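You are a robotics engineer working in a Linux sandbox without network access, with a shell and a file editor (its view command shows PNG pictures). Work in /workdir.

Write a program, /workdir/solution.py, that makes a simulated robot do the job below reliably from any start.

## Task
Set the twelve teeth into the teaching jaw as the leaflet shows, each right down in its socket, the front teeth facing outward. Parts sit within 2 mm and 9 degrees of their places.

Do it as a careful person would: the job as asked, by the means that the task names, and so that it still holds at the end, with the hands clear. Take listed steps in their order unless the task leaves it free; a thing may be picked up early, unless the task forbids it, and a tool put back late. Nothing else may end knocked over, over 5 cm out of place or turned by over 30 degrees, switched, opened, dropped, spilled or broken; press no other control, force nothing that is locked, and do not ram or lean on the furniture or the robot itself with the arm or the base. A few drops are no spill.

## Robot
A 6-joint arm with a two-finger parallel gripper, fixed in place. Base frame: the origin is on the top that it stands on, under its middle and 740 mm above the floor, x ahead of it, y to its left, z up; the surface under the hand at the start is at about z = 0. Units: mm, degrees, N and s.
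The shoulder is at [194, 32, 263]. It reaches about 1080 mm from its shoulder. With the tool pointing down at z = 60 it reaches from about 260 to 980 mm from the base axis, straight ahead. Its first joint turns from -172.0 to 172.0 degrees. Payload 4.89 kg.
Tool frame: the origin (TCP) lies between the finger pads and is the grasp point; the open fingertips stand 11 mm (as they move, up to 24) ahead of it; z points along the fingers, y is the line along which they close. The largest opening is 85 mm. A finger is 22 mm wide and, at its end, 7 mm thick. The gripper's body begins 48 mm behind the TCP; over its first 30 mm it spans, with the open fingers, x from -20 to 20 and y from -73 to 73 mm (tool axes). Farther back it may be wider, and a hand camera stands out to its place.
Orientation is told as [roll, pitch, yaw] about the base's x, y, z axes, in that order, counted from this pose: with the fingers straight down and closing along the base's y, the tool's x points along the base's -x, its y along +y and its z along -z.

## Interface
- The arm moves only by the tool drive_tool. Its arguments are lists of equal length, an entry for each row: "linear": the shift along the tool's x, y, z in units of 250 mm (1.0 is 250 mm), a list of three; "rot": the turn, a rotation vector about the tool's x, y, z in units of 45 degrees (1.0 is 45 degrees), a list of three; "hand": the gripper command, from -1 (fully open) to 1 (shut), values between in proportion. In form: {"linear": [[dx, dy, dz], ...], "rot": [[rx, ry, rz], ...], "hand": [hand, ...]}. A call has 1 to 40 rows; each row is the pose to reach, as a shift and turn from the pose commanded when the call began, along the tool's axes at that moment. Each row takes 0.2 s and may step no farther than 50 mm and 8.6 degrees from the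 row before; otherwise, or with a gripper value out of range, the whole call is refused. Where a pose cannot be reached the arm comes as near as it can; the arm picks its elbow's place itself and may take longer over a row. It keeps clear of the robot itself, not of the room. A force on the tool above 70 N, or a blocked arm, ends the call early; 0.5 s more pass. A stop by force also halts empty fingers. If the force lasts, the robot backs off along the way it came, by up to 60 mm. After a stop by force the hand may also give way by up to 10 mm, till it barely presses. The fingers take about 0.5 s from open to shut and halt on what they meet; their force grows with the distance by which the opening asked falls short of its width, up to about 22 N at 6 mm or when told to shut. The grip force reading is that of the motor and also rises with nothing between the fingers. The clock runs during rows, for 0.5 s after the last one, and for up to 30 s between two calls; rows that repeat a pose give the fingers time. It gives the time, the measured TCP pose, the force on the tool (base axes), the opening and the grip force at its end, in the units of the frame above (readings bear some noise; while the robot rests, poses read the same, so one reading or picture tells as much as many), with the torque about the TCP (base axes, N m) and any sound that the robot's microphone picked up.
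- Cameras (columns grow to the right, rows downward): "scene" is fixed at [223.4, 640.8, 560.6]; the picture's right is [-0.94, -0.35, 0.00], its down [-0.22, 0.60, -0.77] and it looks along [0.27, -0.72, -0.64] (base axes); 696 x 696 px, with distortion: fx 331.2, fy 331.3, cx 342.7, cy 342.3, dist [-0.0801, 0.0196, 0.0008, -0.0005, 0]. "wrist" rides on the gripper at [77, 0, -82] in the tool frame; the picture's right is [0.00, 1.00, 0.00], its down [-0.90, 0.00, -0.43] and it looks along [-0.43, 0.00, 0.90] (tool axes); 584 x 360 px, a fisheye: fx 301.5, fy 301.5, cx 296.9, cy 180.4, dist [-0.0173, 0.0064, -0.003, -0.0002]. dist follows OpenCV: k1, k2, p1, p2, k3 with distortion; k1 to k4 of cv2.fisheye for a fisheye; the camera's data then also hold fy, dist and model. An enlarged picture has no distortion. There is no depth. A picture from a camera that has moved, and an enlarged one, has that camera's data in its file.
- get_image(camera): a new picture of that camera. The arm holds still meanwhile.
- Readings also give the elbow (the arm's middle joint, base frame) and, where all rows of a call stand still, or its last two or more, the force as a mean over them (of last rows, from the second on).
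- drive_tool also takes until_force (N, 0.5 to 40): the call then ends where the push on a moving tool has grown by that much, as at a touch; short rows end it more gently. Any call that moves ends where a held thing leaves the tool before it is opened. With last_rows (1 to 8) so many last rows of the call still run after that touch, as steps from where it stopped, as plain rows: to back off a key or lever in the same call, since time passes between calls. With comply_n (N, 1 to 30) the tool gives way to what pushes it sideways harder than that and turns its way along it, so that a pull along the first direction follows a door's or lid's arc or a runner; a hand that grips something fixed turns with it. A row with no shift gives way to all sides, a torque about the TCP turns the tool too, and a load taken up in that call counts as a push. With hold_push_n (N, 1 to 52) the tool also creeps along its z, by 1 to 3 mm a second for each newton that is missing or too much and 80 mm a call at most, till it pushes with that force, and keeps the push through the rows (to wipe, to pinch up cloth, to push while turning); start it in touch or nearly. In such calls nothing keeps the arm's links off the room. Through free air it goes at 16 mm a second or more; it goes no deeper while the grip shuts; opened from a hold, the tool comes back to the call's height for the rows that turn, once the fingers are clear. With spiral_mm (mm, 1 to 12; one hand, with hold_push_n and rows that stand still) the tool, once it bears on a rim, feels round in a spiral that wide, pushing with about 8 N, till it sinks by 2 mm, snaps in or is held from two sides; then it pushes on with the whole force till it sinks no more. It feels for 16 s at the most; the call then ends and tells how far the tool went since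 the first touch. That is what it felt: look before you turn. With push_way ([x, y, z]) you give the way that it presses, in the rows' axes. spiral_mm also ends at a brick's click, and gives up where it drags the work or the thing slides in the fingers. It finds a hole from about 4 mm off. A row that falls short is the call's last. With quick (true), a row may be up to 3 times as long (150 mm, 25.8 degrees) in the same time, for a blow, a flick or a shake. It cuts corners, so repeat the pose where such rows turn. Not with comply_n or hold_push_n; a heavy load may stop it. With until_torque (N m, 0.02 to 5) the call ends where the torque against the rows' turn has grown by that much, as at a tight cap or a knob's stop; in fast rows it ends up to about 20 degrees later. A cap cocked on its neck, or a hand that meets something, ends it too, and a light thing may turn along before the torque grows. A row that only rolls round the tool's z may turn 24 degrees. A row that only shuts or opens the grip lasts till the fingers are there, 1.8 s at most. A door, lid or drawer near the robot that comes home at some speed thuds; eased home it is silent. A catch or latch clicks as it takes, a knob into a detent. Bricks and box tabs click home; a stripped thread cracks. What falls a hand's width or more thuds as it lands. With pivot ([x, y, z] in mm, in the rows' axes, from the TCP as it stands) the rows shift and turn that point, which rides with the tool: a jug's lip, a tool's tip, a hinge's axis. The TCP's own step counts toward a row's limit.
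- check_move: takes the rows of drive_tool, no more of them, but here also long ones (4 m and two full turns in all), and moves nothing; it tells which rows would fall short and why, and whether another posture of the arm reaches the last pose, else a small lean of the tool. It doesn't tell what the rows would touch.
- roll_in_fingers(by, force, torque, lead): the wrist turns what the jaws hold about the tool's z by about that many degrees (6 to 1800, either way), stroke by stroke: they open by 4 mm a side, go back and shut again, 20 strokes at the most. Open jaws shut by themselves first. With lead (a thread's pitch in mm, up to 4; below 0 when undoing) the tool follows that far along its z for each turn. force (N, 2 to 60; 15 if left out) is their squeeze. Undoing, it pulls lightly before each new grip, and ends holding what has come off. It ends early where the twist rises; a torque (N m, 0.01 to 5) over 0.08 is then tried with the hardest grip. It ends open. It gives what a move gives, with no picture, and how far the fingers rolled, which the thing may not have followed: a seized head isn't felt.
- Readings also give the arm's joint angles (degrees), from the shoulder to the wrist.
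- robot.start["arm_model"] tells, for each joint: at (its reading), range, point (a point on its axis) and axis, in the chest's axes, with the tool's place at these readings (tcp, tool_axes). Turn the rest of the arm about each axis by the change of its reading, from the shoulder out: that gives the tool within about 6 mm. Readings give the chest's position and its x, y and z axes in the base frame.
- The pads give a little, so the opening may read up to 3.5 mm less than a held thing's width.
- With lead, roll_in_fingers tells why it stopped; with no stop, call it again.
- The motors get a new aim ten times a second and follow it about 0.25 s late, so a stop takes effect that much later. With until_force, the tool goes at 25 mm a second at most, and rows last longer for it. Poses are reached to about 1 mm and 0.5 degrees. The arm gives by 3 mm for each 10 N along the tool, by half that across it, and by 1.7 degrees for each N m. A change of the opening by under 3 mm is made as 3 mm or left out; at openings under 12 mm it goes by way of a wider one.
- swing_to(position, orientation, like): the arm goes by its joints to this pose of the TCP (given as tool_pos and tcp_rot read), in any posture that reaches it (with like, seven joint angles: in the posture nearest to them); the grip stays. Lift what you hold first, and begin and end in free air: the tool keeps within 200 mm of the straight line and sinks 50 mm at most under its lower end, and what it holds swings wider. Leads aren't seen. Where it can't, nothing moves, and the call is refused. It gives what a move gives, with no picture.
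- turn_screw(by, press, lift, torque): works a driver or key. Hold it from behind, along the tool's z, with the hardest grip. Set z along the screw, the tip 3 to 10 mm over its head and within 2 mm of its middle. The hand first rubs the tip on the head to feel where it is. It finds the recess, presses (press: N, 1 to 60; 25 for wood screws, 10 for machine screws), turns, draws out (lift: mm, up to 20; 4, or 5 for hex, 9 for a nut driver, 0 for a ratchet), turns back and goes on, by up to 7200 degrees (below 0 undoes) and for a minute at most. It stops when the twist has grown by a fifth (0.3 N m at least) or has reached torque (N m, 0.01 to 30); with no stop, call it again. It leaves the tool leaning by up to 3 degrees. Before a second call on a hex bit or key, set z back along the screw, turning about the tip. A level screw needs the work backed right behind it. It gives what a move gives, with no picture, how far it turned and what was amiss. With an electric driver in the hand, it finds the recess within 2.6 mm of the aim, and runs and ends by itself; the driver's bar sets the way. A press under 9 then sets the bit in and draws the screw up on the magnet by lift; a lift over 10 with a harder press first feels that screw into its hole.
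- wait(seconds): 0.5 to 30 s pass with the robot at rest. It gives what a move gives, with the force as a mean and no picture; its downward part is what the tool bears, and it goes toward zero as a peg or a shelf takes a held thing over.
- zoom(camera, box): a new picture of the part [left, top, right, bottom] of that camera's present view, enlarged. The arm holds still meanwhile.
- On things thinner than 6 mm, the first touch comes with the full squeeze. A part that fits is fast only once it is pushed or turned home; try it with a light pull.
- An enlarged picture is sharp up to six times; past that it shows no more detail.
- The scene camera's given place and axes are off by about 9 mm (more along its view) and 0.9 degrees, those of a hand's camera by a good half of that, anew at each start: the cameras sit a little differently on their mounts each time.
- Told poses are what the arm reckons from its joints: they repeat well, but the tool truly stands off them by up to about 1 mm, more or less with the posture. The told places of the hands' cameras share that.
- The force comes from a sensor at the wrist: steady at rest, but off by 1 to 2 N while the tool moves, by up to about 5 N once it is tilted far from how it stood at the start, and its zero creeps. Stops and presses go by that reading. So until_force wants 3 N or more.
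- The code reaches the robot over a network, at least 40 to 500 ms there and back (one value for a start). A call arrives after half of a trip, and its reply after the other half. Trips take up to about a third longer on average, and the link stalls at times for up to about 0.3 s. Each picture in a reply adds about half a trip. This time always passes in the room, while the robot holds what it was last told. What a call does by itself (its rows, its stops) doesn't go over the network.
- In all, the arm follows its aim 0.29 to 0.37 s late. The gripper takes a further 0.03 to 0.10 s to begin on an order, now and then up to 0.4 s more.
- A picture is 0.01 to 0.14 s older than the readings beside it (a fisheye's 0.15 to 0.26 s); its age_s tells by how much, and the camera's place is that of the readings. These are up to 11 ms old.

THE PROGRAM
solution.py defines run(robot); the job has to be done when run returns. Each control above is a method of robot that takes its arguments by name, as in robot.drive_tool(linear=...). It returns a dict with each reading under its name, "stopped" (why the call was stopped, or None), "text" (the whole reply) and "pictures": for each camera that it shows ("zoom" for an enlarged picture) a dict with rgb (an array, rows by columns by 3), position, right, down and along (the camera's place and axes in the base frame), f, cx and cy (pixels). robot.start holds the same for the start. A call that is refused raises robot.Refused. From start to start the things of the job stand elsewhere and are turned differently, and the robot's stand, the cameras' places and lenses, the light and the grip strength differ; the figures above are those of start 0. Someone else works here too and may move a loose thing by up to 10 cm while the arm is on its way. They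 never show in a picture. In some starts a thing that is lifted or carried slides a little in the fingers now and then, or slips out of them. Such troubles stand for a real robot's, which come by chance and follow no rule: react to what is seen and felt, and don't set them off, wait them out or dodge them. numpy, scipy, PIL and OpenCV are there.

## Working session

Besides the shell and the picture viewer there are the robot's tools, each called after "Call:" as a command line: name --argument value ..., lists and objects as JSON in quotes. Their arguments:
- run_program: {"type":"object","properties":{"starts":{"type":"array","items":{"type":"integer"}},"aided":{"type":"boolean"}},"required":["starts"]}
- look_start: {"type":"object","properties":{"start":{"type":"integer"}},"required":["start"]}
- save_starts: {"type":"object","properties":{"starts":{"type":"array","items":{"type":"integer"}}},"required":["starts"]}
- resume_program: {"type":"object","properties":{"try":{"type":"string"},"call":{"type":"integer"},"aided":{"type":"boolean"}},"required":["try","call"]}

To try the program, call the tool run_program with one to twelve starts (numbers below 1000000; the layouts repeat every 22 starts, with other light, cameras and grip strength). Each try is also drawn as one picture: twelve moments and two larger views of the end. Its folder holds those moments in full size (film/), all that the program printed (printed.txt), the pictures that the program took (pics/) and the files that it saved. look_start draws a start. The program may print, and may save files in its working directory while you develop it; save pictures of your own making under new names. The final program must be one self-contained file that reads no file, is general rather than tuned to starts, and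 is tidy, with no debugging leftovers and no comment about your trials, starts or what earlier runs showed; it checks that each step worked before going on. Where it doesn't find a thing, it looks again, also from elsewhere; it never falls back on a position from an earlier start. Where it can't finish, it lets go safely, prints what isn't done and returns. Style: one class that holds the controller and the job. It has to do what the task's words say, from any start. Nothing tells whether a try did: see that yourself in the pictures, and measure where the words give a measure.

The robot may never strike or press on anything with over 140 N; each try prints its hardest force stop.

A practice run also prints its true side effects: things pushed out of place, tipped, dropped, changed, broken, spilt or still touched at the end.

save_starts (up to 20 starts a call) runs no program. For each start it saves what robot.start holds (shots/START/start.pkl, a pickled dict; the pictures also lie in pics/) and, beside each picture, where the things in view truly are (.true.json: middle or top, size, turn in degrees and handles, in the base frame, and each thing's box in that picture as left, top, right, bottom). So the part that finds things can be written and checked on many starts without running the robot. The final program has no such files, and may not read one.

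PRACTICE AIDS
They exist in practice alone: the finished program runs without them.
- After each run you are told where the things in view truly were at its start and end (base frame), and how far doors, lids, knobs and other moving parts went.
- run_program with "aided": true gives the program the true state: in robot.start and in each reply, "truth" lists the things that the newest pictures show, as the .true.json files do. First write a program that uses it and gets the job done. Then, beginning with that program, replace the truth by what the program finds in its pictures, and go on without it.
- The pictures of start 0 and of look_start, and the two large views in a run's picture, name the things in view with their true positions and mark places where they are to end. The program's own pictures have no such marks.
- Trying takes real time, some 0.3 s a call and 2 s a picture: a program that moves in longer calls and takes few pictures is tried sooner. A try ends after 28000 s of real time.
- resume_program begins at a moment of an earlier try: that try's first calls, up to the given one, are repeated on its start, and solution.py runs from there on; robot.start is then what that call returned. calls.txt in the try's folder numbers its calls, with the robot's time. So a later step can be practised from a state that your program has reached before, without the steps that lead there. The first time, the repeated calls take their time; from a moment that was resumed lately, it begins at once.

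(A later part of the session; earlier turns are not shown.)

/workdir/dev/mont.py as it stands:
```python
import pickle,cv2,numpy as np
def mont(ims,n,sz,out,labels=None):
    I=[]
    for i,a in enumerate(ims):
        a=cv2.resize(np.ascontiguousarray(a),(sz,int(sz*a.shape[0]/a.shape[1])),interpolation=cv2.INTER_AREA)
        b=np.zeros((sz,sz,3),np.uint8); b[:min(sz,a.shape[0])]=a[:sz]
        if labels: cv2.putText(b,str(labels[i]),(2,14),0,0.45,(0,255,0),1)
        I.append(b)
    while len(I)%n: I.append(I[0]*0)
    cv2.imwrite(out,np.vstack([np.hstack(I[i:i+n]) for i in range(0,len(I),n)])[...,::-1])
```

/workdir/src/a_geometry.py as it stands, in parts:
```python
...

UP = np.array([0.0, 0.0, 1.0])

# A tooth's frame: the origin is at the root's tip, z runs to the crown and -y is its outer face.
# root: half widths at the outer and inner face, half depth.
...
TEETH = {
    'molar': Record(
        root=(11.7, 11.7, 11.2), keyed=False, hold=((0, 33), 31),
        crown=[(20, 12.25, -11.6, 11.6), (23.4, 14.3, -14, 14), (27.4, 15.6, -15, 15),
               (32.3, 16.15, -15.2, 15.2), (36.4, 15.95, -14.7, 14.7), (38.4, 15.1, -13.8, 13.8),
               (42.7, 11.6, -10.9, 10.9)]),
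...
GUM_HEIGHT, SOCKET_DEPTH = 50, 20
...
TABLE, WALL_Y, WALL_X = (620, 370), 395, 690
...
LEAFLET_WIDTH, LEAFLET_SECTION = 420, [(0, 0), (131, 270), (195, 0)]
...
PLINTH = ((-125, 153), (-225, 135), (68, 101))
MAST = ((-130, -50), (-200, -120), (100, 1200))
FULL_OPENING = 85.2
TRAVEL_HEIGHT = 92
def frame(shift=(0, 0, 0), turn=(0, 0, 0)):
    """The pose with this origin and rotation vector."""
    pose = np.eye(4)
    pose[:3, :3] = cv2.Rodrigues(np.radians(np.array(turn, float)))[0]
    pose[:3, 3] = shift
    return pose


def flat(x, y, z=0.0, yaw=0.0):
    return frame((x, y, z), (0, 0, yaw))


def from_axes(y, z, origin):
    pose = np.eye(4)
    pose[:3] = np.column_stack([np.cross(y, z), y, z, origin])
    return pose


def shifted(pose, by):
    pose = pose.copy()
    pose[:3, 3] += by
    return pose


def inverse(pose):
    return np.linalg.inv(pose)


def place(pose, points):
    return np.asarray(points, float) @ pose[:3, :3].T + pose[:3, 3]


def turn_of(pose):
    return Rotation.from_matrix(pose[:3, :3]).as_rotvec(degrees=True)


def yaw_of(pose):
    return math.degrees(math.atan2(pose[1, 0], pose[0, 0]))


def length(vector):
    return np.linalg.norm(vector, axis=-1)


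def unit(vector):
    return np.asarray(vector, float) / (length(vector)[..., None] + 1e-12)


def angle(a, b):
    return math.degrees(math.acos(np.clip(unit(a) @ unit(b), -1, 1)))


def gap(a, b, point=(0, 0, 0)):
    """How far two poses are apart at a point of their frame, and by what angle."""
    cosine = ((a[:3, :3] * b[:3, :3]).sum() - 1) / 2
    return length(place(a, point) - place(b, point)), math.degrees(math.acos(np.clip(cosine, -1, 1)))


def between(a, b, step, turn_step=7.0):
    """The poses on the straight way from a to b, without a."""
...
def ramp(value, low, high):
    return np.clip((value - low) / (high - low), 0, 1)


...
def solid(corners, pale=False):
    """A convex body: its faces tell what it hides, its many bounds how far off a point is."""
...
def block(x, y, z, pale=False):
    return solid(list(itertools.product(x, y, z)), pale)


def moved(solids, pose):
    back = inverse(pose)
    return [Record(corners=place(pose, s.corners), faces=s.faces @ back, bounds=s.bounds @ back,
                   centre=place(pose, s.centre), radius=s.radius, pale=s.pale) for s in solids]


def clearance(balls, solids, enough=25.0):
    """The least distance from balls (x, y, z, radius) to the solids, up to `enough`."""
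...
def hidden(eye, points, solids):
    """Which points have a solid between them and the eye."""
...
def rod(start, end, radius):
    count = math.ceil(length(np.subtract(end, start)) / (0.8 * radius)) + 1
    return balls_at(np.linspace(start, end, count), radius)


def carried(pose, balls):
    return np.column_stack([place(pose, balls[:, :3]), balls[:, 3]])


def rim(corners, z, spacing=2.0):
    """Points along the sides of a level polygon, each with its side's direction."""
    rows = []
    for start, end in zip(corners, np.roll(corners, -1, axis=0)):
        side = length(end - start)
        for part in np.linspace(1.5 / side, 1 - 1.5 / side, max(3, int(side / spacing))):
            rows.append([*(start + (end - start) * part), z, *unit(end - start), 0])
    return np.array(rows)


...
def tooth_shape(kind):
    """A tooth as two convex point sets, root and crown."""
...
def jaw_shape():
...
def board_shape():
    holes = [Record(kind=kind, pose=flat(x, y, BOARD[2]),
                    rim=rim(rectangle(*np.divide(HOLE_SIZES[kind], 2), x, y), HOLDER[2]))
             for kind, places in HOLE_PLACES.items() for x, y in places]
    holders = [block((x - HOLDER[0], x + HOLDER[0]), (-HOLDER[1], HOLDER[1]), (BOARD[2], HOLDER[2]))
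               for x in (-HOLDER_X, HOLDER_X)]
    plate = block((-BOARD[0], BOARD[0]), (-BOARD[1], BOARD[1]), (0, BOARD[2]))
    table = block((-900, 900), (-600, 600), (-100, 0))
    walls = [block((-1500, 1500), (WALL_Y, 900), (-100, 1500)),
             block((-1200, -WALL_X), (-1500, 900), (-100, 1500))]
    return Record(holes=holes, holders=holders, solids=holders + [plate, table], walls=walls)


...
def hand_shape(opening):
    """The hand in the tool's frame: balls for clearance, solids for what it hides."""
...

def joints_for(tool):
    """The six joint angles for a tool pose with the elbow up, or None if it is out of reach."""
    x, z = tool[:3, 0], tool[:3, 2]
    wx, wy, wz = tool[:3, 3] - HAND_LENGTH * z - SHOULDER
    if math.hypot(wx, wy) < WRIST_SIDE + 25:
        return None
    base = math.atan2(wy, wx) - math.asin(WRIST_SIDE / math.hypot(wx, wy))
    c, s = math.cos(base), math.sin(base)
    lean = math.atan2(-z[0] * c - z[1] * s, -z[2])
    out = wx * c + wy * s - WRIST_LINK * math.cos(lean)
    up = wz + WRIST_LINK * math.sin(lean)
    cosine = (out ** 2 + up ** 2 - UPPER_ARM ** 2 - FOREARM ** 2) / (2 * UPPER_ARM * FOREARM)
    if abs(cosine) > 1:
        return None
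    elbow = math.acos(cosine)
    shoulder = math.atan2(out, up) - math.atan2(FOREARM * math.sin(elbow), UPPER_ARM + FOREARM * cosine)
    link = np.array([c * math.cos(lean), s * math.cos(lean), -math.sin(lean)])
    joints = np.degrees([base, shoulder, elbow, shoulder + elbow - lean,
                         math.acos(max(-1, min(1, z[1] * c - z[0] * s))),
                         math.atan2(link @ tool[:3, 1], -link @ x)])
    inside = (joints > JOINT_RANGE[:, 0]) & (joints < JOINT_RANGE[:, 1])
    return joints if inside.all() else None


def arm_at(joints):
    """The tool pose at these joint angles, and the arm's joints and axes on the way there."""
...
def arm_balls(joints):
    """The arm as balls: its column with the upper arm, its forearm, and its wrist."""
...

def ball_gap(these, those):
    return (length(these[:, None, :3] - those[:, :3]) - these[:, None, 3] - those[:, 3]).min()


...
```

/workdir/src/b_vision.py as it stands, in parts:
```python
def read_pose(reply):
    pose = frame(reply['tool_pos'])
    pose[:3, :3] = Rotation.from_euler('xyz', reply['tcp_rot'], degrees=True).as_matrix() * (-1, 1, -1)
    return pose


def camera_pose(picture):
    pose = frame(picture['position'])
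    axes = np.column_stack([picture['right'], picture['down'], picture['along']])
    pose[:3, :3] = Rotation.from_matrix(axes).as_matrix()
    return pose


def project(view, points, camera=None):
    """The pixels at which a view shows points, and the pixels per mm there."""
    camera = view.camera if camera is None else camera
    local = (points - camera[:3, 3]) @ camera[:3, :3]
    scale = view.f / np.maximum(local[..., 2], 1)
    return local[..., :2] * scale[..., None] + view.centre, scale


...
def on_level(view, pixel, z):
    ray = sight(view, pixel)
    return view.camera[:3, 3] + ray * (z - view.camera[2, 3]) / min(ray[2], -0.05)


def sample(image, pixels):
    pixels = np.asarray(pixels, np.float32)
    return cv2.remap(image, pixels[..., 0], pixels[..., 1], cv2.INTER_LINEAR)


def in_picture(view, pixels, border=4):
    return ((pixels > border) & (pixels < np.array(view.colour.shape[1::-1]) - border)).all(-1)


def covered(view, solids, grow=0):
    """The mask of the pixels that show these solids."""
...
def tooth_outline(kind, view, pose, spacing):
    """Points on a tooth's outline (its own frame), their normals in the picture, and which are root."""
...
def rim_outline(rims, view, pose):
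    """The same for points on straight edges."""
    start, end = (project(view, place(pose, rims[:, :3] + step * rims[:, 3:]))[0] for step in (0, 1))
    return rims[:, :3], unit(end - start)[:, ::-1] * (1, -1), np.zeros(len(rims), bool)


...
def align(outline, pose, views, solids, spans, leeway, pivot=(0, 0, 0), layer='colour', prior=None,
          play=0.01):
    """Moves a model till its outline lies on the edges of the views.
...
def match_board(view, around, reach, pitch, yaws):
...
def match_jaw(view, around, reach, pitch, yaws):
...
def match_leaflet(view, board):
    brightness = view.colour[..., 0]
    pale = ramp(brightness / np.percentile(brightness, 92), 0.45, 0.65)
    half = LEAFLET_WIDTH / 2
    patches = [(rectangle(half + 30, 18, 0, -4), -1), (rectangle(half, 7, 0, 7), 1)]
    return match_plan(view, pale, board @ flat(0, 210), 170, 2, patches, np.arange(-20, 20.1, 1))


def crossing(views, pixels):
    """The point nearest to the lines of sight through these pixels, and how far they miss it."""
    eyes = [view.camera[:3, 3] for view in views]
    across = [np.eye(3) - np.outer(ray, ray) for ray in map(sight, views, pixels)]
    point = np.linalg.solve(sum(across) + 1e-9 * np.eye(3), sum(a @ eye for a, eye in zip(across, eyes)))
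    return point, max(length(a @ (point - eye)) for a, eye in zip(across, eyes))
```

View /workdir/start0/pics/000_scene.png

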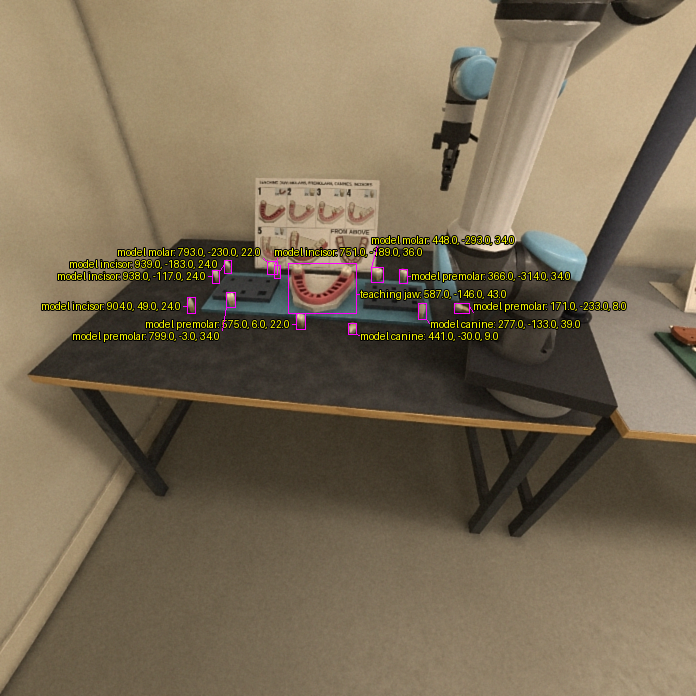

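```bash
cd /workdir; python3 -c "
import sys,pickle; sys.path.insert(0,'dev')
from mont import *
L=pickle.load(open('runs/005_start14/log.pkl','rb'))
print(len(L),[l['tag'] for l in L][:60])
print({k:(v if k!='rgb' else v.shape) for k,v in L[0]['pic'].items()})
mont([l['pic']['rgb'] for l in L[:24]],6,260,'m1.png',[str(l['tag']) for l in L[:24]])
s=pickle.load(open('shots/3/start.pkl','rb'))
print(s.keys()); print({k:(v if k!='rgb' else v.shape) for k,v in s['pictures']['wrist'].items()})
"; cat dev/e1.py; cat runs/009_start1/calls.txt | head -8
```

```text
28 [('jaw', -30, 25), ('jaw', -90, 5), ('jaw', -90, 40), ('jaw', -150, 25), ('jaw', 150, 20), ('jaw', 90, 10), ('jaw', 30, 20), ('jaw', -60, 45), ('jaw', -120, 45), ('pr', 0, 2), ('pr', -90, 2), ('pr', -200, 35), ('pr', -140, 35), ('pr', -80, 35), ('pr', -20, 35), ('pr', 40, 35), ('pr', 100, 35), ('pr', 130, 68), ('pr', 100, 68), ('pr', 70, 68), ('pr', 40, 68), ('pr', 10, 68), ('pr', -20, 68), ('pr', -50, 68), ('pr', -80, 68), ('pr', -110, 68), ('pr', -140, 68), ('pr', -170, 68)]
{'position': array([ 374.8, -300. ,  277.7]), 'right': array([0.4951, 0.8688, 0.0033]), 'down': array([ 0.7858, -0.4494,  0.425 ]), 'along': array([ 0.3708, -0.2079, -0.9051]), 'f': 566.4, 'cx': 292.8, 'cy': 292.8, 'age_s': 0.204, 'rgb': (584, 584, 3)}
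dict_keys(['stopped', 'text', 'time_s', 'tool_pos', 'tcp_rot', 'ft_force', 'ft_torque', 'opening', 'grasp_force', 'joint angles', 'elbow', 'chest position', 'chest axes', 'pictures', 'arm_model'])
{'position': array([ 462.4, -186.2,  411. ]), 'right': array([-9.0e-04,  1.0e+00, -2.1e-03]), 'down': array([0.9015, 0.0017, 0.4328]), 'along': array([ 0.4328, -0.0016, -0.9015]), 'f': 301.5, 'cx': 296.9, 'cy': 180.4, 'fy': 301.5, 'dist': array([-0.0173,  0.0064, -0.003 , -0.0002]), 'model': 'fisheye', 'age_s': 0.214, 'rgb': (360, 584, 3)}
def run(robot):
    x=X(robot)
    T=robot.start['truth']
    jaw=[t for t in T if t['name']=='teaching jaw'][0]; c=np.array(jaw['centre'])
    tg={427:[('mo',(561,-150,22)),('in',(644,-209,24))],470:[('pr',(596,-205,22))],577:[('ca',(659,-63,27))]}[int(c[0])]
    try:
        for az,el,d in [(-30,25,260),(-90,5,260),(-90,40,260),(-150,25,260),(150,20,280),(90,10,280),(30,20,280),(-60,45,260),(-120,45,260)]:
            if x.view(c,az,el,d): x.zoom(c,115,('jaw',az,el))
        for n,t in tg:
            for el,azs in ((2,(0,-90)),(35,range(-200,160,60)),(68,range(130,-220,-30))):
                for az in azs:
                    if x.view(t,az,el,179): x.zoom(t,35,(n,az,el))
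            x.view(t,0,25,250)
    finally: x.save()
1 2.4 s drive_tool
2 2.7 s zoom
3 6.0 s drive_tool
4 6.3 s zoom
5 9.1 s drive_tool
6 9.4 s zoom
7 12.7 s drive_tool
8 13.0 s zoom
```

View /workdir/m1.png

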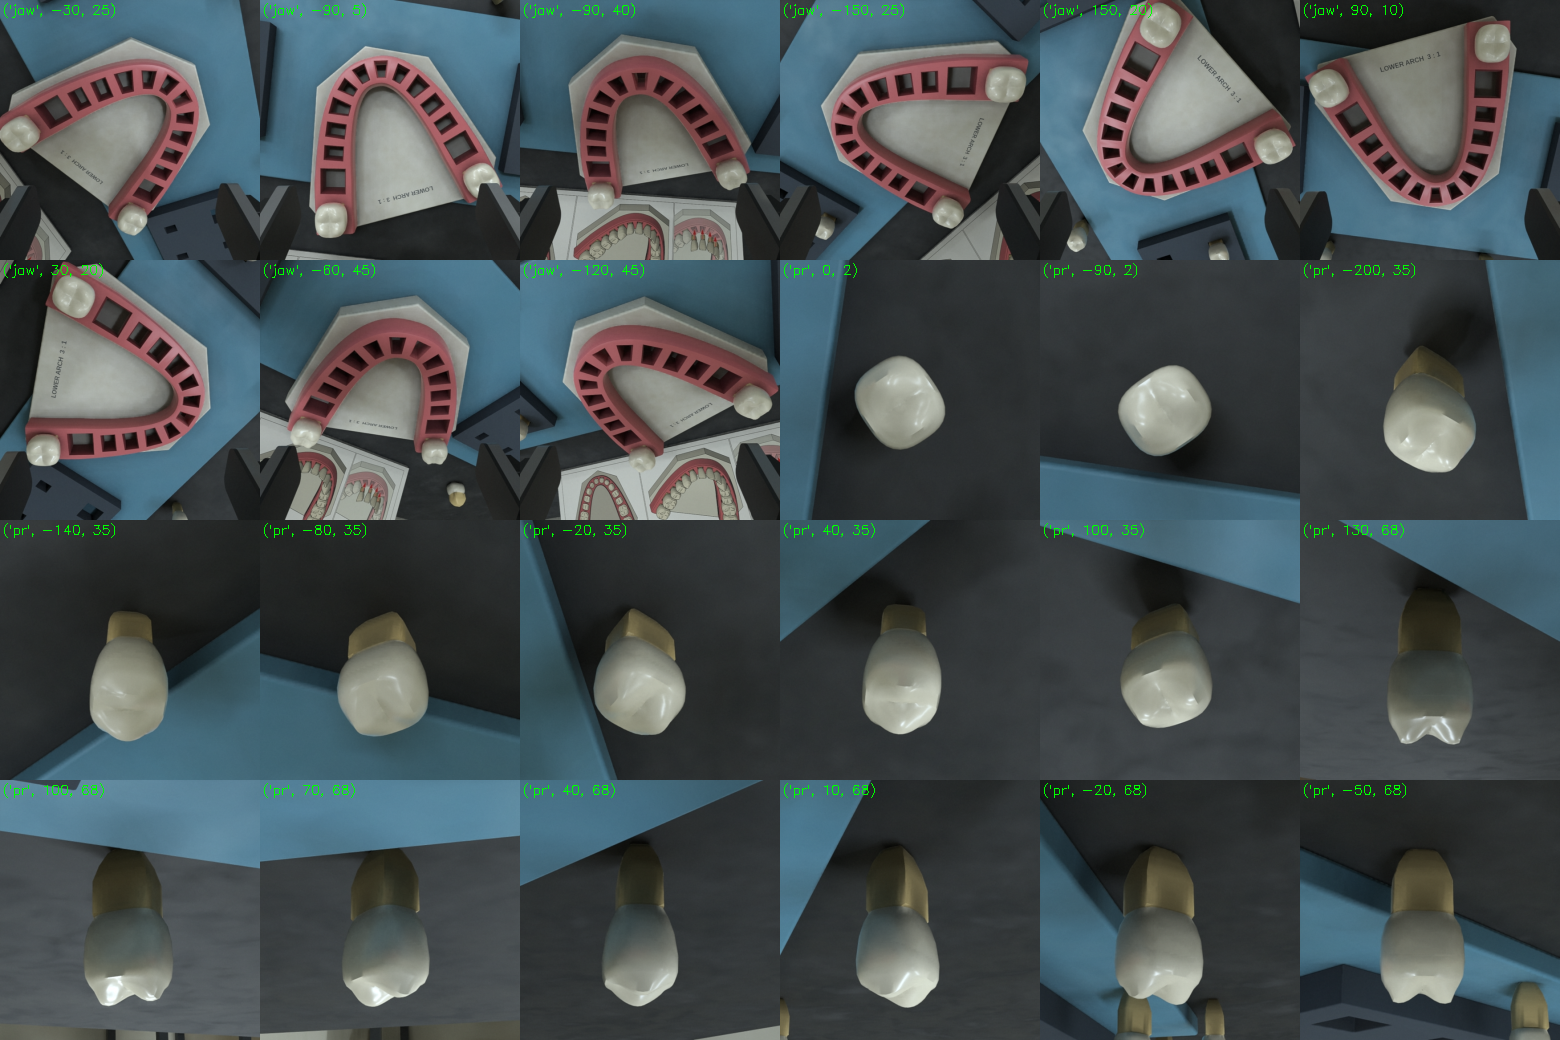

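```bash
cd /workdir; df -h . | tail -1; cat > dev/lib.py <<'EOF'
import sys,pickle,json,glob,time
sys.path.insert(0,'/workdir/dev')
from mont import mont
for _f in sorted(glob.glob('/workdir/src/[a-c]_*.py')): exec(compile(open(_f).read(),_f,'exec'))
np.set_printoptions(precision=2,suppress=True,linewidth=160)
def things(s):
    th={}
    for c in ('scene','wrist'):
        for t in json.load(open(f'/workdir/shots/{s}/pics/000_{c}.true.json'))['things']: th[(t['name'],tuple(t['centre']))]=t
    return list(th.values())
EOF
python3 - <<'EOF'
exec(open('/workdir/dev/lib.py').read())
L=pickle.load(open('runs/005_start14/log.pkl','rb'))
for l in L[:14]:
    T=read_pose(dict(tool_pos=l['p'],tcp_rot=l['rpy'])); M=inverse(T)@camera_pose(l['pic'])
    C=frame(l['cp']);C[:3,:3]=l['cR']
    print(l['p']-l['cp'],turn_of(inverse(C)@T),M[:3,3],turn_of(M))
for s in range(24):
    st=pickle.load(open(f'shots/{s}/start.pkl','rb')); T=things(s)
    b=[t for t in T if t['name']=='tooth board']; j=[t for t in T if t['name']=='teaching jaw']
    M=inverse(read_pose(st))@camera_pose(st['pictures']['wrist'])
    print(s,st['tool_pos'],st['tcp_rot'],b and (b[0]['centre'],b[0]['yaw']),j and (j[0]['centre'][:2],j[0]['yaw']),M[:3,3],st['pictures']['scene']['position'],st['pictures']['wrist']['f'])
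EOF
```

```text
/dev/vda        252G  1.8G   80G   3% /
[ 0.05  0.43 -0.31] [-0.2  -0.07 -0.3 ] [ 76.8    0.32 -81.47] [-20.03 -20.04  88.34]
[-0.3   0.61 -0.25] [0.13 0.03 0.19] [ 76.98   0.16 -81.4 ] [-20.16 -20.03  88.37]
[-0.2   0.3   0.39] [0.33 0.03 0.1 ] [ 76.84   0.21 -81.12] [-20.06 -19.99  88.37]
[ 0.25 -0.17 -0.51] [ 0.2  -0.27  0.  ] [ 76.83   0.14 -81.43] [-20.04 -19.86  88.42]
[-0.02  0.16  0.46] [-0.18 -0.07 -0.2 ] [ 77.12   0.09 -81.1 ] [-19.94 -19.94  88.36]
[ 0.2   0.17 -0.37] [0.07 0.03 0.1 ] [ 76.93   0.47 -81.3 ] [-19.87 -19.99  88.4 ]
[ 0.72  0.36 -0.24] [-0.18  0.03 -0.2 ] [ 76.97   0.31 -81.2 ] [-19.96 -20.09  88.39]
[-0.07 -0.12 -0.11] [0.23 0.13 0.09] [ 77.23   0.3  -81.48] [-20.1  -20.09  88.35]
[-0.03  0.18 -0.71] [ 0.07  0.03 -0.09] [ 76.76   0.28 -81.5 ] [-20.05 -19.9   88.43]
[-0.03  0.4  -0.3 ] [ 0.04  0.13 -0.09] [ 77.02   0.27 -81.37] [-19.96 -20.1   88.4 ]
[ 0.4   0.53 -0.  ] [0.22 0.03 0.18] [ 77.2   -0.06 -81.25] [-20.13 -20.01  88.3 ]
[-0.36 -0.1   0.09] [-0.07 -0.07  0.2 ] [ 77.12   0.01 -81.1 ] [-19.95 -19.82  88.41]
[ 0.43  0.05 -0.11] [ 0.02 -0.07  0.1 ] [ 76.82  -0.02 -81.35] [-20.05 -19.95  88.43]
[ 0.28  0.35 -0.11] [-0.08 -0.17  0.1 ] [ 77.05   0.15 -81.24] [-20.04 -19.99  88.39]
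0 [290.1, -383.5, 312.1] [0.0, 0.0, 0.0] [] ([587.0, -146.0], -166.0) [ 77.1   0.2 -81.3] [223.4 640.8 560.6] 301.5
1 [485.5, -106.2, 258.6] [0.0, 0.0, 0.0] ([426.0, -302.0, 14.0], 171.0) ([427.0, -299.0], 171.0) [ 77.1   0.2 -81.2] [ 224.7 -494.4  558.3] 301.5
2 [354.5, -389.8, 294.3] [0.0, 0.0, 0.2] ([570.0, -208.0, 14.0], -173.0) ([577.0, -262.0], 165.0) [ 76.8    0.47 -81.3 ] [402.5 637.6 566.7] 301.5
3 [539.5, -186.6, 329.5] [0.0, 0.0, 0.1] [] ([204.0, -466.0], -72.0) [ 77.1    0.53 -81.5 ] [ 399.9 -645.2  716.9] 301.5
4 [464.9, 187.8, 276.3] [-0.1, 0.0, 0.0] ([537.0, -78.0, 14.0], -166.0) ([576.0, -146.0], -166.0) [ 76.8    0.36 -81.5 ] [223.7 641.7 559.9] 301.5
5 [33.6, -457.2, 285.9] [0.0, 0.0, 0.1] ([351.0, -448.0, 14.0], -80.0) ([348.0, -449.0], -80.0) [ 76.9    0.03 -81.5 ] [ 396.5 -647.4  713.7] 301.5
6 [263.5, -381.3, 263.1] [0.0, 0.0, 0.0] ([247.0, -568.0, 14.0], -85.0) ([146.0, -569.0], 2.0) [ 76.9   0.5 -81.3] [ 395.8 -645.5  552.3] 301.5
7 [516.5, -329.2, 354.4] [0.0, 0.0, 0.0] ([519.0, -324.0, 14.0], 177.0) ([522.0, -238.0], -18.0) [ 77.    0.4 -81. ] [402.2 490.7 720.3] 301.5
8 [416.9, 274.3, 368.8] [-0.1, -0.1, -0.2] ([509.0, 147.0, 14.0], -11.0) ([494.0, 94.0], -19.0) [ 76.56   0.39 -81.33] [ 401.7 -489.7  561.3] 301.5
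9 [450.2, -86.9, 315.8] [0.0, 0.0, 0.0] ([503.0, -203.0, 14.0], -43.0) ([501.0, -205.0], -43.0) [ 76.9   0.1 -81.3] [  56.  -497.1  717.9] 301.5
10 [378.7, -346.2, 263.2] [0.1, 0.1, -0.1] ([555.0, -107.0, 14.0], 8.0) ([556.0, -110.0], 8.0) [ 77.04   0.31 -81.17] [ 403.5 -641.9  559.5] 301.5
11 [623.9, 153.1, 349.6] [-0.1, 0.0, -0.1] ([603.0, 46.0, 14.0], -149.0) ([584.0, -9.0], -72.0) [ 76.9    0.32 -81.2 ] [402.4 492.1 719. ] 301.5
12 [338.1, 510.1, 270.3] [0.0, 0.0, -0.1] ([272.0, 542.0, 14.0], 85.0) ([275.0, 541.0], 85.0) [ 76.8    0.17 -81.4 ] [ 54.2 646.9 717.2] 301.5
13 [424.3, -368.6, 315.5] [0.0, 0.0, 0.0] ([524.0, -272.0, 14.0], 177.0) ([524.0, -269.0], 177.0) [ 77.3   0.5 -81. ] [ 401.4 -493.5  717.8] 301.5
14 [186.1, -403.1, 332.8] [0.0, -0.1, -0.2] ([473.0, -319.0, 14.0], 171.0) ([470.0, -355.0], -166.0) [ 76.66   0.23 -81.43] [ 399.2 -497.3  716.3] 301.5
15 [158.3, -609.9, 297.5] [0.0, 0.0, -0.1] [] ([474.0, -257.0], -20.0) [ 77.    -0.03 -81.2 ] [ 223.1 -501.1  716.4] 301.5
16 [421.2, -189.0, 308.8] [-0.1, 0.0, 0.0] ([534.0, -179.0, 14.0], -176.0) ([526.0, -104.0], 178.0) [ 76.9   -0.04 -81.1 ] [ 401.9 -492.9  558.3] 301.5
17 [68.7, -469.3, 368.9] [0.0, 0.0, 0.0] [] ([462.0, -459.0], 118.0) [ 77.2   0.3 -81.5] [ 396.2 -499.1  716.6] 301.5
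18 [-120.4, 584.5, 279.0] [0.0, 0.0, 0.0] ([136.0, 538.0, 14.0], 54.0) ([143.0, 580.0], 143.0) [ 76.9   0.3 -81.2] [393.3 650.2 717.9] 301.5
19 [245.5, -381.8, 279.1] [0.1, 0.1, 0.0] ([322.0, -475.0, 14.0], 100.0) ([324.0, -475.0], 100.0) [ 78.04   0.44 -80.76] [ 223.9 -647.4  556.9] 301.5
20 [97.3, -522.9, 315.0] [0.0, 0.0, 0.0] [] ([443.0, -385.0], -20.0) [ 77.    0.3 -81.2] [ 398.2 -499.2  716.2] 301.5
21 [610.9, 91.5, 301.0] [0.0, 0.0, 0.0] [] ([504.0, -232.0], 125.0) [ 76.7   0.4 -81.2] [  57.3 -496.1  559.1] 301.5
22 [506.0, 65.4, 283.7] [0.0, 0.0, 0.1] ([588.0, -149.0, 14.0], -166.0) ([587.0, -146.0], -166.0) [ 76.9    0.23 -81.3 ] [  58.8 -496.   560.4] 301.5
23 [382.5, -420.5, 313.1] [-0.1, 0.0, 0.0] ([426.0, -302.0, 14.0], 171.0) ([427.0, -299.0], 171.0) [ 77.     0.26 -81.4 ] [398.8 488.8 562.8] 301.5
```

```bash
cd /workdir; python3 - <<'EOF'
import re
s=open('src/b_vision.py').read()
s=s[:s.index('def crossing(')]
s+='''def rows_for(start, poses):
    """The rows that lead from the start pose through these poses."""
    steps = [inverse(start) @ pose for pose in poses]
    return dict(linear=[(step[:3, 3] / 250).tolist() for step in steps],
                rot=[(turn_of(step) / 45).tolist() for step in steps])


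def add_layers(view, white):
    """Adds maps of how likely each pixel is to show a tooth, and to show a root."""
    red, green, blue = np.moveaxis(cv2.GaussianBlur(view.colour, (0, 0), 1) / white + 0.01, 2, 0)
    not_gum = 1 - ramp(np.log(red / green), 0.25, 0.4)
    view.root = np.float32(ramp(np.log(green / blue), 0.15, 0.3) * ramp(red, 0.08, 0.16) * not_gum)
    view.tooth = np.float32(np.maximum(ramp(red + 0.8 * (red - blue), 0.25, 0.55) * not_gum, view.root))


def thickness(view, layer, known, point):
    """For each pixel, how deep (mm) it lies in a patch of the layer that is no known solid."""
    scale = project(view, point)[1]
    mask = (getattr(view, layer) > 0.5) & ~covered(view, known + view.hand, 2 * scale)
    mask = cv2.morphologyEx(np.uint8(mask), cv2.MORPH_CLOSE, np.ones((3, 3), np.uint8))
    return cv2.distanceTransform(np.pad(mask, 1), cv2.DIST_L2, 5)[1:-1, 1:-1] / np.float32(scale)


def thickest(views, layer, known, around, reach, levels):
    """The point near `around` that lies deepest in the layer's patches in all views, and how deep."""
    ticks = np.arange(-reach, reach + 1, 2.0)
    grid = np.stack(np.meshgrid(around[0] + ticks, around[1] + ticks, levels), -1).reshape(len(ticks), -1, 3)
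    depth = np.mean([np.sqrt(sample(thickness(view, layer, known, around), project(view, grid)[0]))
                     for view in views], axis=0) ** 2
    best = np.unravel_index((depth * (1 - 0.008 * length(grid - around))).argmax(), depth.shape)
    return grid[best], depth[best]


def fit_tooth(kind, pose, views, solids, spans, leeway=(8, 8, 8, 25, 25, 40), play=0.15, **options):
    """Aligns a tooth. Its merit is the score, lowered where root or crown have the wrong colour."""
    spacing = 1.2 if min(spans) < 1.5 else 3.0
    fit = align(lambda view, at: tooth_outline(kind, view, at, spacing), pose, views, solids, spans,
                leeway, TOOTH_MIDDLE, play=play, **options)
    right = [np.where(roots, sample(view.root, pixels[None])[0], 1 - sample(view.root, pixels[None])[0])
             for view, pixels, roots in fit.inside]
    fit.kind, fit.merit = kind, fit.score * (np.concatenate(right).mean() if right else 0)
    return fit


def alike(a, b):
    """Whether two fits mean the same tooth the same way round."""
    poses = [b.pose] if TEETH[b.kind].keyed else [b.pose, b.pose @ flat(0, 0, 0, 180)]
    return a.kind == b.kind and min(gap(a.pose, pose)[1] for pose in poses) < 30


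def identify(views, solids, guesses, layer='tooth'):
    """The best fit of any kind of tooth from guesses of (crown's middle, axis), with its lead."""
    fits = []
    for (crown, axis), kind in itertools.product(guesses, TEETH):
        start = from_axes(unit(np.cross(axis, (0.6, 0.48, 0.64))), axis, crown - 32 * axis)
        fits += [fit_tooth(kind, start @ flat(0, 0, 0, roll), views, solids, (7, 4, 2.5), layer=layer)
                 for roll in range(0, 360 if TEETH[kind].keyed else 180, 45)]
    rivals = []
    for fit in sorted(fits, key=lambda fit: -fit.merit):
        if len(rivals) < 8 and sum(alike(fit, other) for other in rivals) < 2:
            rivals.append(fit)
    fits = [fit_tooth(fit.kind, fit.pose, views, solids, (3, 2, 1.4, 1)) for fit in rivals]
    best = max(fits, key=lambda fit: fit.merit)
    fits += [fit_tooth(best.kind, best.pose @ flat(0, 0, 0, roll), views, solids, (3, 2, 1.4, 1))
             for roll in (0, 90, 180, 270)]
    best = max(fits, key=lambda fit: fit.merit)
    best.lead = best.merit - max((fit.merit for fit in fits if not alike(fit, best)), default=0)
    return best


def solve_mount(views, poses, error, jaw):
    """The camera's mounting error and the jaw's pose that agree best with the jaw's pose in each view."""
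    points = np.array([socket.rim[0, :3] for socket in jaw_shape().sockets])
    targets = [project(view, place(pose, points)) for view, pose in zip(views, poses)]

    def unpack(x):
        return error @ frame(x[:3], x[3:6]), jaw @ flat(*x[6:])

    def misses(x):
        mount, pose = unpack(x)
        return np.concatenate([(project(view, place(pose, points), view.told @ mount)[0] - pixels).ravel()
                               / scale.mean() for view, (pixels, scale) in zip(views, targets)])

    result = least_squares(misses, np.zeros(10), loss='soft_l1', f_scale=0.3)
    return (*unpack(result.x), math.sqrt(np.mean(result.fun ** 2)))


'''
open('src/b_vision.py','w').write(s)
EOF
cat > src/c_job.py <<'EOF'
class ToothSetter:
    """The controller and the job. A step that doesn't work raises RuntimeError."""

    def __init__(self, robot):
        self.robot = robot
        self.reading = robot.start
        self.tool = read_pose(robot.start)
        self.opening = FULL_OPENING
        self.lens = robot.start['pictures']['wrist']
        self.mount = inverse(self.tool) @ camera_pose(self.lens)
        self.mount_error = np.eye(4)
        self.white = None
        self.board = self.jaw = self.leaflet = None
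        self.stand = [block(*PLINTH), block(*MAST)]
        self.furniture = self.stand
        self.jaw_solids = []
        self.safe_height = LEAFLET_SECTION[1][1] + 40
        self.teeth = []
        self.held = None

    # What is known of the room

    def set_board(self, board, leaflet):
        self.board, self.leaflet = board, leaflet
        shape = board_shape()
        self.furniture = self.stand + moved(shape.solids + shape.walls, board) + moved([leaflet_shape()], leaflet)

    def set_jaw(self, pose):
        self.jaw, self.jaw_solids = pose, moved(jaw_shape().solids, pose)
        for tooth in self.teeth:
            if tooth.socket:
                self.set_tooth(tooth, pose @ tooth.in_jaw, tooth.socket)

    def set_tooth(self, tooth, pose, socket=None):
        tooth.pose, tooth.socket, tooth.in_jaw = pose, socket, inverse(self.jaw) @ pose
        tooth.solids = moved(tooth_shape(tooth.kind).solids, pose)

    def solids(self, without=None):
        teeth = [tooth for tooth in self.teeth if tooth is not without]
        return [body for tooth in teeth for body in tooth.solids] + self.jaw_solids + self.furniture

    def hand_balls(self, tool):
        """The hand as it is now, and what it holds, at a pose of the tool."""
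        balls = hand_shape(round(self.held.width if self.held else self.opening)).balls
        if self.held:
            balls = np.vstack([balls, carried(self.held.in_tool, tooth_shape(self.held.kind).balls)])
        return carried(tool, balls)

    def reaches(self, tool):
        """Whether the arm can take this pose, clear of the furniture and of itself."""
        joints = joints_for(tool)
        if joints is None:
            return False
        column, forearm, wrist = arm_balls(joints)
        hand = carried(tool, hand_outline())
        return (ball_gap(np.vstack([hand, wrist]), column) > 12 and ball_gap(hand, forearm) > 10 and
                clearance(np.vstack([forearm, wrist]), self.furniture + self.jaw_solids) > 20)

    def in_free_air(self, tool):
        balls = self.hand_balls(tool)
        return (lowest(balls) > self.safe_height and clearance(balls, self.furniture) > 12 and
                self.reaches(tool))

    # Moving

    def drive(self, poses, opening=None, **options):
        """Moves through the poses. Gives the reason if the robot stopped on the way."""
        if opening is not None:
            self.opening = min(opening, FULL_OPENING)
        hand = 1 - 2 * self.opening / FULL_OPENING
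        for first in range(0, len(poses), 20):
            part = poses[first:first + 20]
            self.reading = self.robot.drive_tool(**rows_for(self.tool, part), hand=[hand] * len(part), **options)
            self.tool = read_pose(self.reading)
            if self.reading['stopped']:
                return self.reading['stopped']
        return None

    def route(self, goal):
        """A way through free air to the goal, as low as it can be, or None."""
        for height in (0, 170, 250, 340, 420):
            up, over = (shifted(pose, max(0, height - pose[2, 3]) * UP) for pose in (self.tool, goal))
            across = swing(up, over)
            if across is None:
                continue
            rise, fall = between(self.tool, up, 30), between(over, goal, 30)
            if all(map(self.reaches, rise)) and all(map(self.in_free_air, across + fall)):
                return rise + across + fall + [goal, goal]
        return None

    def follow(self, way):
        stop = self.drive(way)
        if stop:
            raise RuntimeError(f'the arm stopped on its way: {stop}')

    def travel(self, goal):
        way = self.route(goal)
        if way is None:
            raise RuntimeError('there is no free way for the arm')
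        self.follow(way)

    # Seeing

    def zoom(self, camera, box):
        picture = self.robot.zoom(camera=camera, box=[int(edge) for edge in box])['pictures']['zoom']
        told = camera_pose(picture)
        view = Record(told=told, camera=told, f=picture['f'], centre=np.array([picture['cx'], picture['cy']]),
                      colour=cv2.GaussianBlur(np.float32(picture['rgb']) / 255, (0, 0), 0.8), hand=[])
        if self.white is not None:
            add_layers(view, self.white)
        return view

    def picture(self, target, half):
        """An enlarged picture from the hand camera that shows `half` mm on each side of the target."""
        local = place(inverse(self.tool @ self.mount @ self.mount_error), target)
        f, size = self.lens['f'], np.array(self.lens['rgb'].shape[1::-1])
        middle = unit(local[:2]) * f * math.radians(angle(local, UP)) + (self.lens['cx'], self.lens['cy'])
        reach = np.clip(f * math.atan(half / length(local)), size[0] / 12, size[1] / 2)
        middle = np.clip(middle, reach, size - reach)
        view = self.zoom('wrist', [*(middle - reach), *(middle + reach)])
        view.camera = view.told @ self.mount_error
        view.hand = moved(hand_shape(round(self.held.width if self.held else self.opening)).solids, self.tool)
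        return view

    def look(self, target, half, distance, lean, earlier=(), without=None):
        """Pictures the target from a clear side, leaning about as asked, and unlike the earlier views."""
        solids = [body for body in self.solids(without)
                  if length(body.centre - target) < body.radius + distance]
        pale = [body for body in solids if body.pale]
        marks = target + np.vstack([np.eye(3), -np.eye(3)]) * (12, 12, 6)
        now, options = joints_for(self.tool), []
        for slope, azimuth in itertools.product((0, 15, 30, 42, 55), range(0, 360, 20)):
            camera = flat(*target, azimuth) @ frame(turn=(0, -slope, 0)) @ LOOKING_DOWN @ frame((0, 0, -distance))
            eye, ray = camera[:3, 3], camera[:3, 2]
            cost = (abs(slope - lean) + sum(max(0, 70 - angle(ray, view.camera[:3, 2])) for view in earlier) +
                    120 * hidden(eye, marks, solids).mean() + 30 * hidden(eye, marks + 70 * ray, pale).mean())
            for roll in (0, 60, -60, 120, -120) if slope else (0,):
                tool = camera @ flat(0, 0, 0, roll) @ inverse(self.mount @ self.mount_error)
                joints = joints_for(tool)
                if joints is not None:
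                    effort = 0 if now is None else abs(joints - now).max()
                    options.append((cost + 0.1 * abs(roll) + 0.04 * effort, tool))
        for _, tool in sorted(options, key=lambda option: option[0]):
            way = self.in_free_air(tool) and self.route(tool)
            if way:
                self.follow(way)
                return self.picture(target, half)
        raise RuntimeError('the hand camera cannot be brought into place')

    # Finding the board, the leaflet and the jaw

    def find_things(self):
        """Finds board, leaflet and jaw, and calibrates the hand camera on the jaw."""
        self.follow(between(self.tool, shifted(self.tool, (self.safe_height + 70 - self.tool[2, 3]) * UP), 30))
        height, width = self.robot.start['pictures']['scene']['rgb'].shape[:2]
        board, _ = match_board(self.zoom('scene', (0, 0, width, height)), flat(250, 0), 700, 8, range(0, 180, 4))
        places = [board[:3, 3]] * 2 + [flat(0, 0, 0, side)[:3, 0] * 550 for side in (-30, 30, -70, 70, 0)]
        views = []
        for middle in places:
            view = self.look(middle, 360, 540, 0, views[-1:])
            views.append(view)
            board, score = match_board(view, flat(*middle), 300, 5, range(0, 180, 3))
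            jaw, jaw_score = match_jaw(view, shifted(board, GUM_HEIGHT * UP), 300, 3, range(0, 360, 5))
            if score > 0.4 and jaw_score > 0.35 and self.calibrate_from(view, board, jaw):
                return
        raise RuntimeError('the board with the jaw was not found')

    def calibrate_from(self, wide, board, jaw):
        """Places board and leaflet by a wide view, before and after calibrating on the jaw."""
        if not self.place_board(wide, board):
            return False
        self.safe_height = TRAVEL_HEIGHT + 10
        self.set_jaw(jaw)
        if not self.calibrate():
            return False
        wide.camera = wide.told @ self.mount_error
        level = self.jaw[2, 3] - GUM_HEIGHT
        self.safe_height = level + TRAVEL_HEIGHT
        return self.place_board(wide, shifted(self.board, (level - self.board[2, 3]) * UP))

    def place_board(self, view, rough):
        """The board's two ends look the same: the leaflet tells which way round it lies."""
        board, _ = match_board(view, rough, 30, 2, np.arange(-3, 3.1, 0.5))
        ways = [board, board @ flat(0, 0, 0, 180)]
        (leaflet, score), board = max(((match_leaflet(view, way), way) for way in ways), key=lambda x: x[0][1])
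        if score > 0.3:
            self.set_board(board, leaflet)
        return score > 0.3

    def jaw_outline(self, view, pose):
        """The rims of the empty sockets and the outlines of the teeth that stand in the jaw."""
        seated = [tooth for tooth in self.teeth if tooth.socket]
        parts = [rim_outline(socket.rim, view, pose) for socket in jaw_shape().sockets
                 if not any(tooth.socket is socket for tooth in seated)]
        for tooth in seated:
            points, normals, roots = tooth_outline(tooth.kind, view, pose @ tooth.in_jaw, 4)
            parts.append((place(tooth.in_jaw, points), normals, roots))
        return tuple(np.concatenate(column) for column in zip(*parts))

    def calibrate(self):
        views, poses = [], []
        for distance, lean in ((270, 15), (200, 30), (270, 42), (200, 42), (330, 30), (270, 42), (210, 15)):
            view = self.look(place(self.jaw, (0, -15, 5)), 105, distance, lean, views[-3:])
            pose, _ = match_jaw(view, self.jaw, 30, 1, np.arange(-8, 8.1, 1))
            fit = align(self.jaw_outline, pose, [view], [], (4, 3, 2, 1.4, 1), (10, 10, 15, 1.5, 1.5, 3))
            if fit.score > 0.45:
                views.append(view)
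                poses.append(fit.pose)
        if len(views) < 5:
            return False
        for _ in range(3):
            error, jaw, miss = solve_mount(views, poses, np.eye(4), self.jaw)
            for view in views:
                view.camera = view.told @ error
            solids = moved(jaw_shape().solids[-3:], jaw)
            poses = [align(self.jaw_outline, jaw, [view], solids, (2, 1.4, 1), (2, 2, 3, 0.5, 0.5, 1)).pose
                     for view in views]
        if miss > 0.6:
            return False
        self.mount_error = error
        self.set_jaw(jaw)
        tops = np.array([place(jaw @ pose, (x, y, 40)) for pose in jaw_shape().molars
                         for x in (-6, 0, 6) for y in (-6, 0, 6)])
        self.white = np.median(np.vstack([
            sample(view.colour, project(view, tops)[0][None])[0][
                in_picture(view, project(view, tops)[0]) & ~hidden(view.camera[:3, 3], tops, view.hand)]
            for view in views]), axis=0)
        return True

    def refine_board(self, views):
        """Places the board exactly, by the holes and edges of its holders."""
        rims = board_shape().rims
        fit = align(lambda view, pose: rim_outline(rims, view, pose), self.board, views, self.solids()[:-len(self.furniture)],
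                    (5, 3, 2, 1.4), (5, 5, 0.3, 0.01, 0.01, 1), play=0.3)
        if fit.score > 0.3:
            self.set_board(fit.pose, self.leaflet)

    # Finding the teeth

    def survey(self, spots, lean=0, earlier=()):
        """Wide views of spots of the table, given in the board's frame."""
        return [self.look(place(self.board, (x, y, 15)), 195, 400, lean, earlier) for x, y in spots]

    def known_patches(self):
        """The solids that could be taken for a tooth that isn't known yet."""
        return [body for body in self.solids() if body.pale] + self.stand

    def clues(self, views):
        """Places on the table where the views show something like an unknown tooth, clearest first."""
        found = []
        for view, (layer, least) in itertools.product(views, (('tooth', 3.5), ('root', 2.5))):
            level = self.board[2, 3] + 25
            known = self.known_patches() if layer == 'tooth' else [
                body for tooth in self.teeth for body in tooth.solids] + self.furniture[-1:]
            depth = thickness(view, layer, known, on_level(view, view.centre, level))
            count, labels, stats, _ = cv2.connectedComponentsWithStats(np.uint8(depth > least))
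            for label in range(1, count):
                patch = np.where(labels == label, depth, 0)
                _, deepest, _, pixel = cv2.minMaxLoc(patch)
                point = on_level(view, np.array(pixel), level)
                if deepest < 24 and (abs(place(inverse(self.board), point)[:2]) < TABLE).all():
                    found.append((min(deepest, 8) - 0.01 * length(point[:2] - view.camera[:2, 3]), point))
        return [point for _, point in sorted(found, key=lambda clue: -clue[0])]

    def inspect(self, point):
        """Looks closely at a place and adds the tooth that is there. Gives it, or None."""
        levels = self.board[2, 3] + np.arange(6, 76, 2)
        known, solids, views, fit = self.known_patches(), self.solids(), [], None
        for lean in (15, 42, 42, 55, 30):
            views.append(self.look(point, 55, 200, lean, views))
            crown, depth = thickest(views, 'tooth', known, point, 24, levels if views[1:] else point[2:])
            root, root_depth = thickest(views, 'root', [], point, 40, levels)
            if depth < 2.5 and root_depth < 2:
                return None
            if depth >= 2.5:
                point = crown
            if len(views) < 3:
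                continue
            guesses = [(crown, UP)]
            if root_depth > 1 and angle(crown - root, UP) > 20:
                guesses.append((crown, unit(crown - root)))
            fit = identify(views, solids, guesses)
            if fit.merit < 0.4 and root_depth > 2:
                axes = [UP] + [flat(0, 0, 0, yaw)[:3, 0] for yaw in range(0, 360, 30)]
                fit = max(fit, identify(views, solids, [(root + 20 * axis, axis) for axis in axes], 'colour'),
                          key=lambda fit: fit.merit)
            if fit.merit > 0.55 and fit.lead > 0.06:
                break
        if fit.merit < 0.4:
            return None
        tooth = Record(kind=fit.kind, merit=fit.merit, lead=fit.lead, nviews=len(views))
        self.set_tooth(tooth, fit.pose)
        self.teeth.append(tooth)
        return tooth

    def follow_clues(self, views):
        tried = []
        while len(self.teeth) < len(jaw_shape().sockets) and len(tried) < 30:
            fresh = [point for point in self.clues(views) if all(length(point - old) > 15 for old in tried)]
            if not fresh:
                return
            tried.append(fresh[0])
            self.inspect(fresh[0])

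    def run(self):
        self.find_things()
        views = self.survey([(-310, -130), (0, -130), (310, -130), (310, 130), (0, 130), (-310, 130)])
        self.refine_board(views)
        self.follow_clues(views)


def run(robot):
    ToothSetter(robot).run()
EOF
python3 - <<'EOF'
s=open('/workdir/src/a_geometry.py').read()
s=s.replace('''def rim(corners, z''','''def lowest(balls):
    return (balls[:, 2] - balls[:, 3]).min()


def rim(corners, z''')
s=s.replace('''    return Record(holes=holes, holders=holders, solids=holders + [plate, table], walls=walls)
''','''    return Record(holes=holes, rims=np.vstack([hole.rim for hole in holes]),
                  solids=holders + [plate, table], walls=walls)


def leaflet_shape():
    return solid([(side * LEAFLET_WIDTH / 2, y, z) for y, z in LEAFLET_SECTION for side in (1, -1)], True)
''')
s=s.replace('''def joints_for(tool):''','''def hand_outline():
    """Few balls that stand for the open hand."""
    balls = hand_shape(85).balls
    return np.vstack([balls[balls[:, 3] > 10], rod((0, -45, 0), (0, 45, 0), 20)])


def joints_for(tool):''')
s=s.replace('''def ball_gap(these''','''def swing(start, end):
    """The poses on the way between two poses with the joints turning evenly, or None."""
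    first, last = joints_for(start), joints_for(end)
    if first is None or last is None:
        return None
    corners = [arm_at(joints).tool for joints in np.linspace(first, last, int(abs(last - first).max() / 5) + 2)]
    return [pose for a, b in zip(corners, corners[1:]) for pose in between(a, b, 42, 7.5)]


def ball_gap(these''')
s=s.replace('''UP = np.array([0.0, 0.0, 1.0])
''','''UP = np.array([0.0, 0.0, 1.0])
LOOKING_DOWN = np.array([[0.0, 1, 0, 0], [1, 0, 0, 0], [0, 0, -1, 0], [0, 0, 0, 1]])
''')
open('/workdir/src/a_geometry.py','w').write(s)
EOF
cat > dev/hook.py <<'EOF'


# ---- dev hook (not part of the final program)
import pickle, time, traceback
np.set_printoptions(precision=1, suppress=True, linewidth=200)
class Proxy:
    def __init__(s, r):
        s.r = r; s.start = r.start; s.Refused = r.Refused; s.log = [('start', {}, r.start)]; s.truth = r.start.get('truth'); s.npic = 0
    def __getattr__(s, name):
        def call(**k):
            o = getattr(s.r, name)(**k)
            c = dict(o)
            if o.get('pictures'):
                c['pictures'] = {n: {a: b for a, b in p.items() if a != 'rgb'} for n, p in o['pictures'].items()}
            s.log.append((name, k, c))
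            if o.get('truth') is not None: s.truth = o['truth']
            return o
        return call
def dump(job):
    return dict(board=job.board, jaw=job.jaw, leaflet=job.leaflet, white=job.white, error=job.mount_error, tool=job.tool,
                teeth=[{k: v for k, v in vars(t).items() if k not in ('solids', 'socket')} for t in job.teeth])
def run(robot):
    p = Proxy(robot); job = ToothSetter(p); t0 = time.process_time()
    try:
        job.run()
    except Exception:
        print(traceback.format_exc()[-900:])
    finally:
        pickle.dump(dict(log=p.log, state=dump(job)), open('log.pkl', 'wb'))
        print('calls', len(p.log), 'cpu %.0f' % (time.process_time() - t0), 'teeth', len(job.teeth))
EOF
cat > mk.sh <<'EOF'
#!/bin/sh
cd /workdir
if [ "$1" = final ]; then cat src/a_* src/b_* src/c_* > solution.py; else cat src/a_* src/b_* src/c_* dev/hook.py > solution.py; fi
python3 -m py_compile solution.py && wc -l solution.py
EOF
chmod +x mk.sh; for f in src/a_* src/b_*; do python3 - $f <<'EOF'
import sys
s=open(sys.argv[1]).read().rstrip('\n')+'\n\n\n'; open(sys.argv[1],'w').write(s)
EOF
done; ./mk.sh
python3 - <<'EOF'
exec(open('/workdir/dev/lib.py').read())
# offline check of the scene-camera board search on all saved starts
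for s in range(24):
    pic=pickle.load(open(f'shots/{s}/start.pkl','rb'))['pictures']['scene']
    K=np.array([[pic['f'],0,pic['cx']],[0,pic['fy'],pic['cy']],[0,0,1]])
    im=cv2.undistort(pic['rgb'],K,np.array(pic['dist']))
    v=Record(camera=camera_pose(pic),f=pic['f'],centre=np.array([pic['cx'],pic['cy']]),colour=np.float32(im)/255)
    t=time.time(); b,sc=match_board(v,flat(250,0),700,8,range(0,180,4))
    T=things(s); tb=[t for t in T if t['name']=='tooth board']; j=[t for t in T if t['name']=='teaching jaw']
    print(s,b[:2,3],round(yaw_of(b)),round(sc,2),tb and (tb[0]['centre'][:2],tb[0]['yaw']%180),j[0]['centre'][:2],round(time.time()-t,2))
EOF
```

```text
1077 solution.py
0 [ 602. -176.] 16 0.43 [] [587.0, -146.0] 0.1
1 [ 418. -296.] 172 0.5 ([426.0, -302.0], 171.0) [427.0, -299.0] 0.08
2 [ 562. -240.] 8 0.48 ([570.0, -208.0], 7.0) [577.0, -262.0] 0.08
3 [ 258. -464.] 92 0.58 [] [204.0, -466.0] 0.08
4 [538. -80.] 12 0.58 ([537.0, -78.0], 14.0) [576.0, -146.0] 0.07
5 [ 338. -440.] 100 0.57 ([351.0, -448.0], 100.0) [348.0, -449.0] 0.08
6 [ 242. -552.] 96 0.61 ([247.0, -568.0], 95.0) [146.0, -569.0] 0.08
7 [ 522. -312.] 0 0.33 ([519.0, -324.0], 177.0) [522.0, -238.0] 0.08
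8 [-390.  648.] 120 0.46 ([509.0, 147.0], 169.0) [494.0, 94.0] 0.08
9 [ 490. -216.] 136 0.43 ([503.0, -203.0], 137.0) [501.0, -205.0] 0.07
10 [ 570. -120.] 8 0.53 ([555.0, -107.0], 8.0) [556.0, -110.0] 0.07
11 [602.  40.] 32 0.62 ([603.0, 46.0], 31.0) [584.0, -9.0] 0.08
12 [266. 544.] 84 0.55 ([272.0, 542.0], 85.0) [275.0, 541.0] 0.07
13 [ 530. -264.] 176 0.42 ([524.0, -272.0], 177.0) [524.0, -269.0] 0.08
14 [ 474. -320.] 172 0.64 ([473.0, -319.0], 171.0) [470.0, -355.0] 0.07
15 [ 474. -320.] 172 0.35 [] [474.0, -257.0] 0.08
16 [ 530. -184.] 4 0.63 ([534.0, -179.0], 4.0) [526.0, -104.0] 0.07
17 [ 402. -456.] 104 0.65 [] [462.0, -459.0] 0.08
18 [138. 552.] 52 0.55 ([136.0, 538.0], 54.0) [143.0, 580.0] 0.08
19 [ 322. -472.] 100 0.59 ([322.0, -475.0], 100.0) [324.0, -475.0] 0.08
20 [ 450. -376.] 164 0.6 [] [443.0, -385.0] 0.07
21 [ 490. -312.] 176 0.64 [] [504.0, -232.0] 0.08
22 [ 586. -136.] 16 0.47 ([588.0, -149.0], 14.0) [587.0, -146.0] 0.07
23 [-374. -632.] 56 0.36 ([426.0, -302.0], 171.0) [427.0, -299.0] 0.08
```

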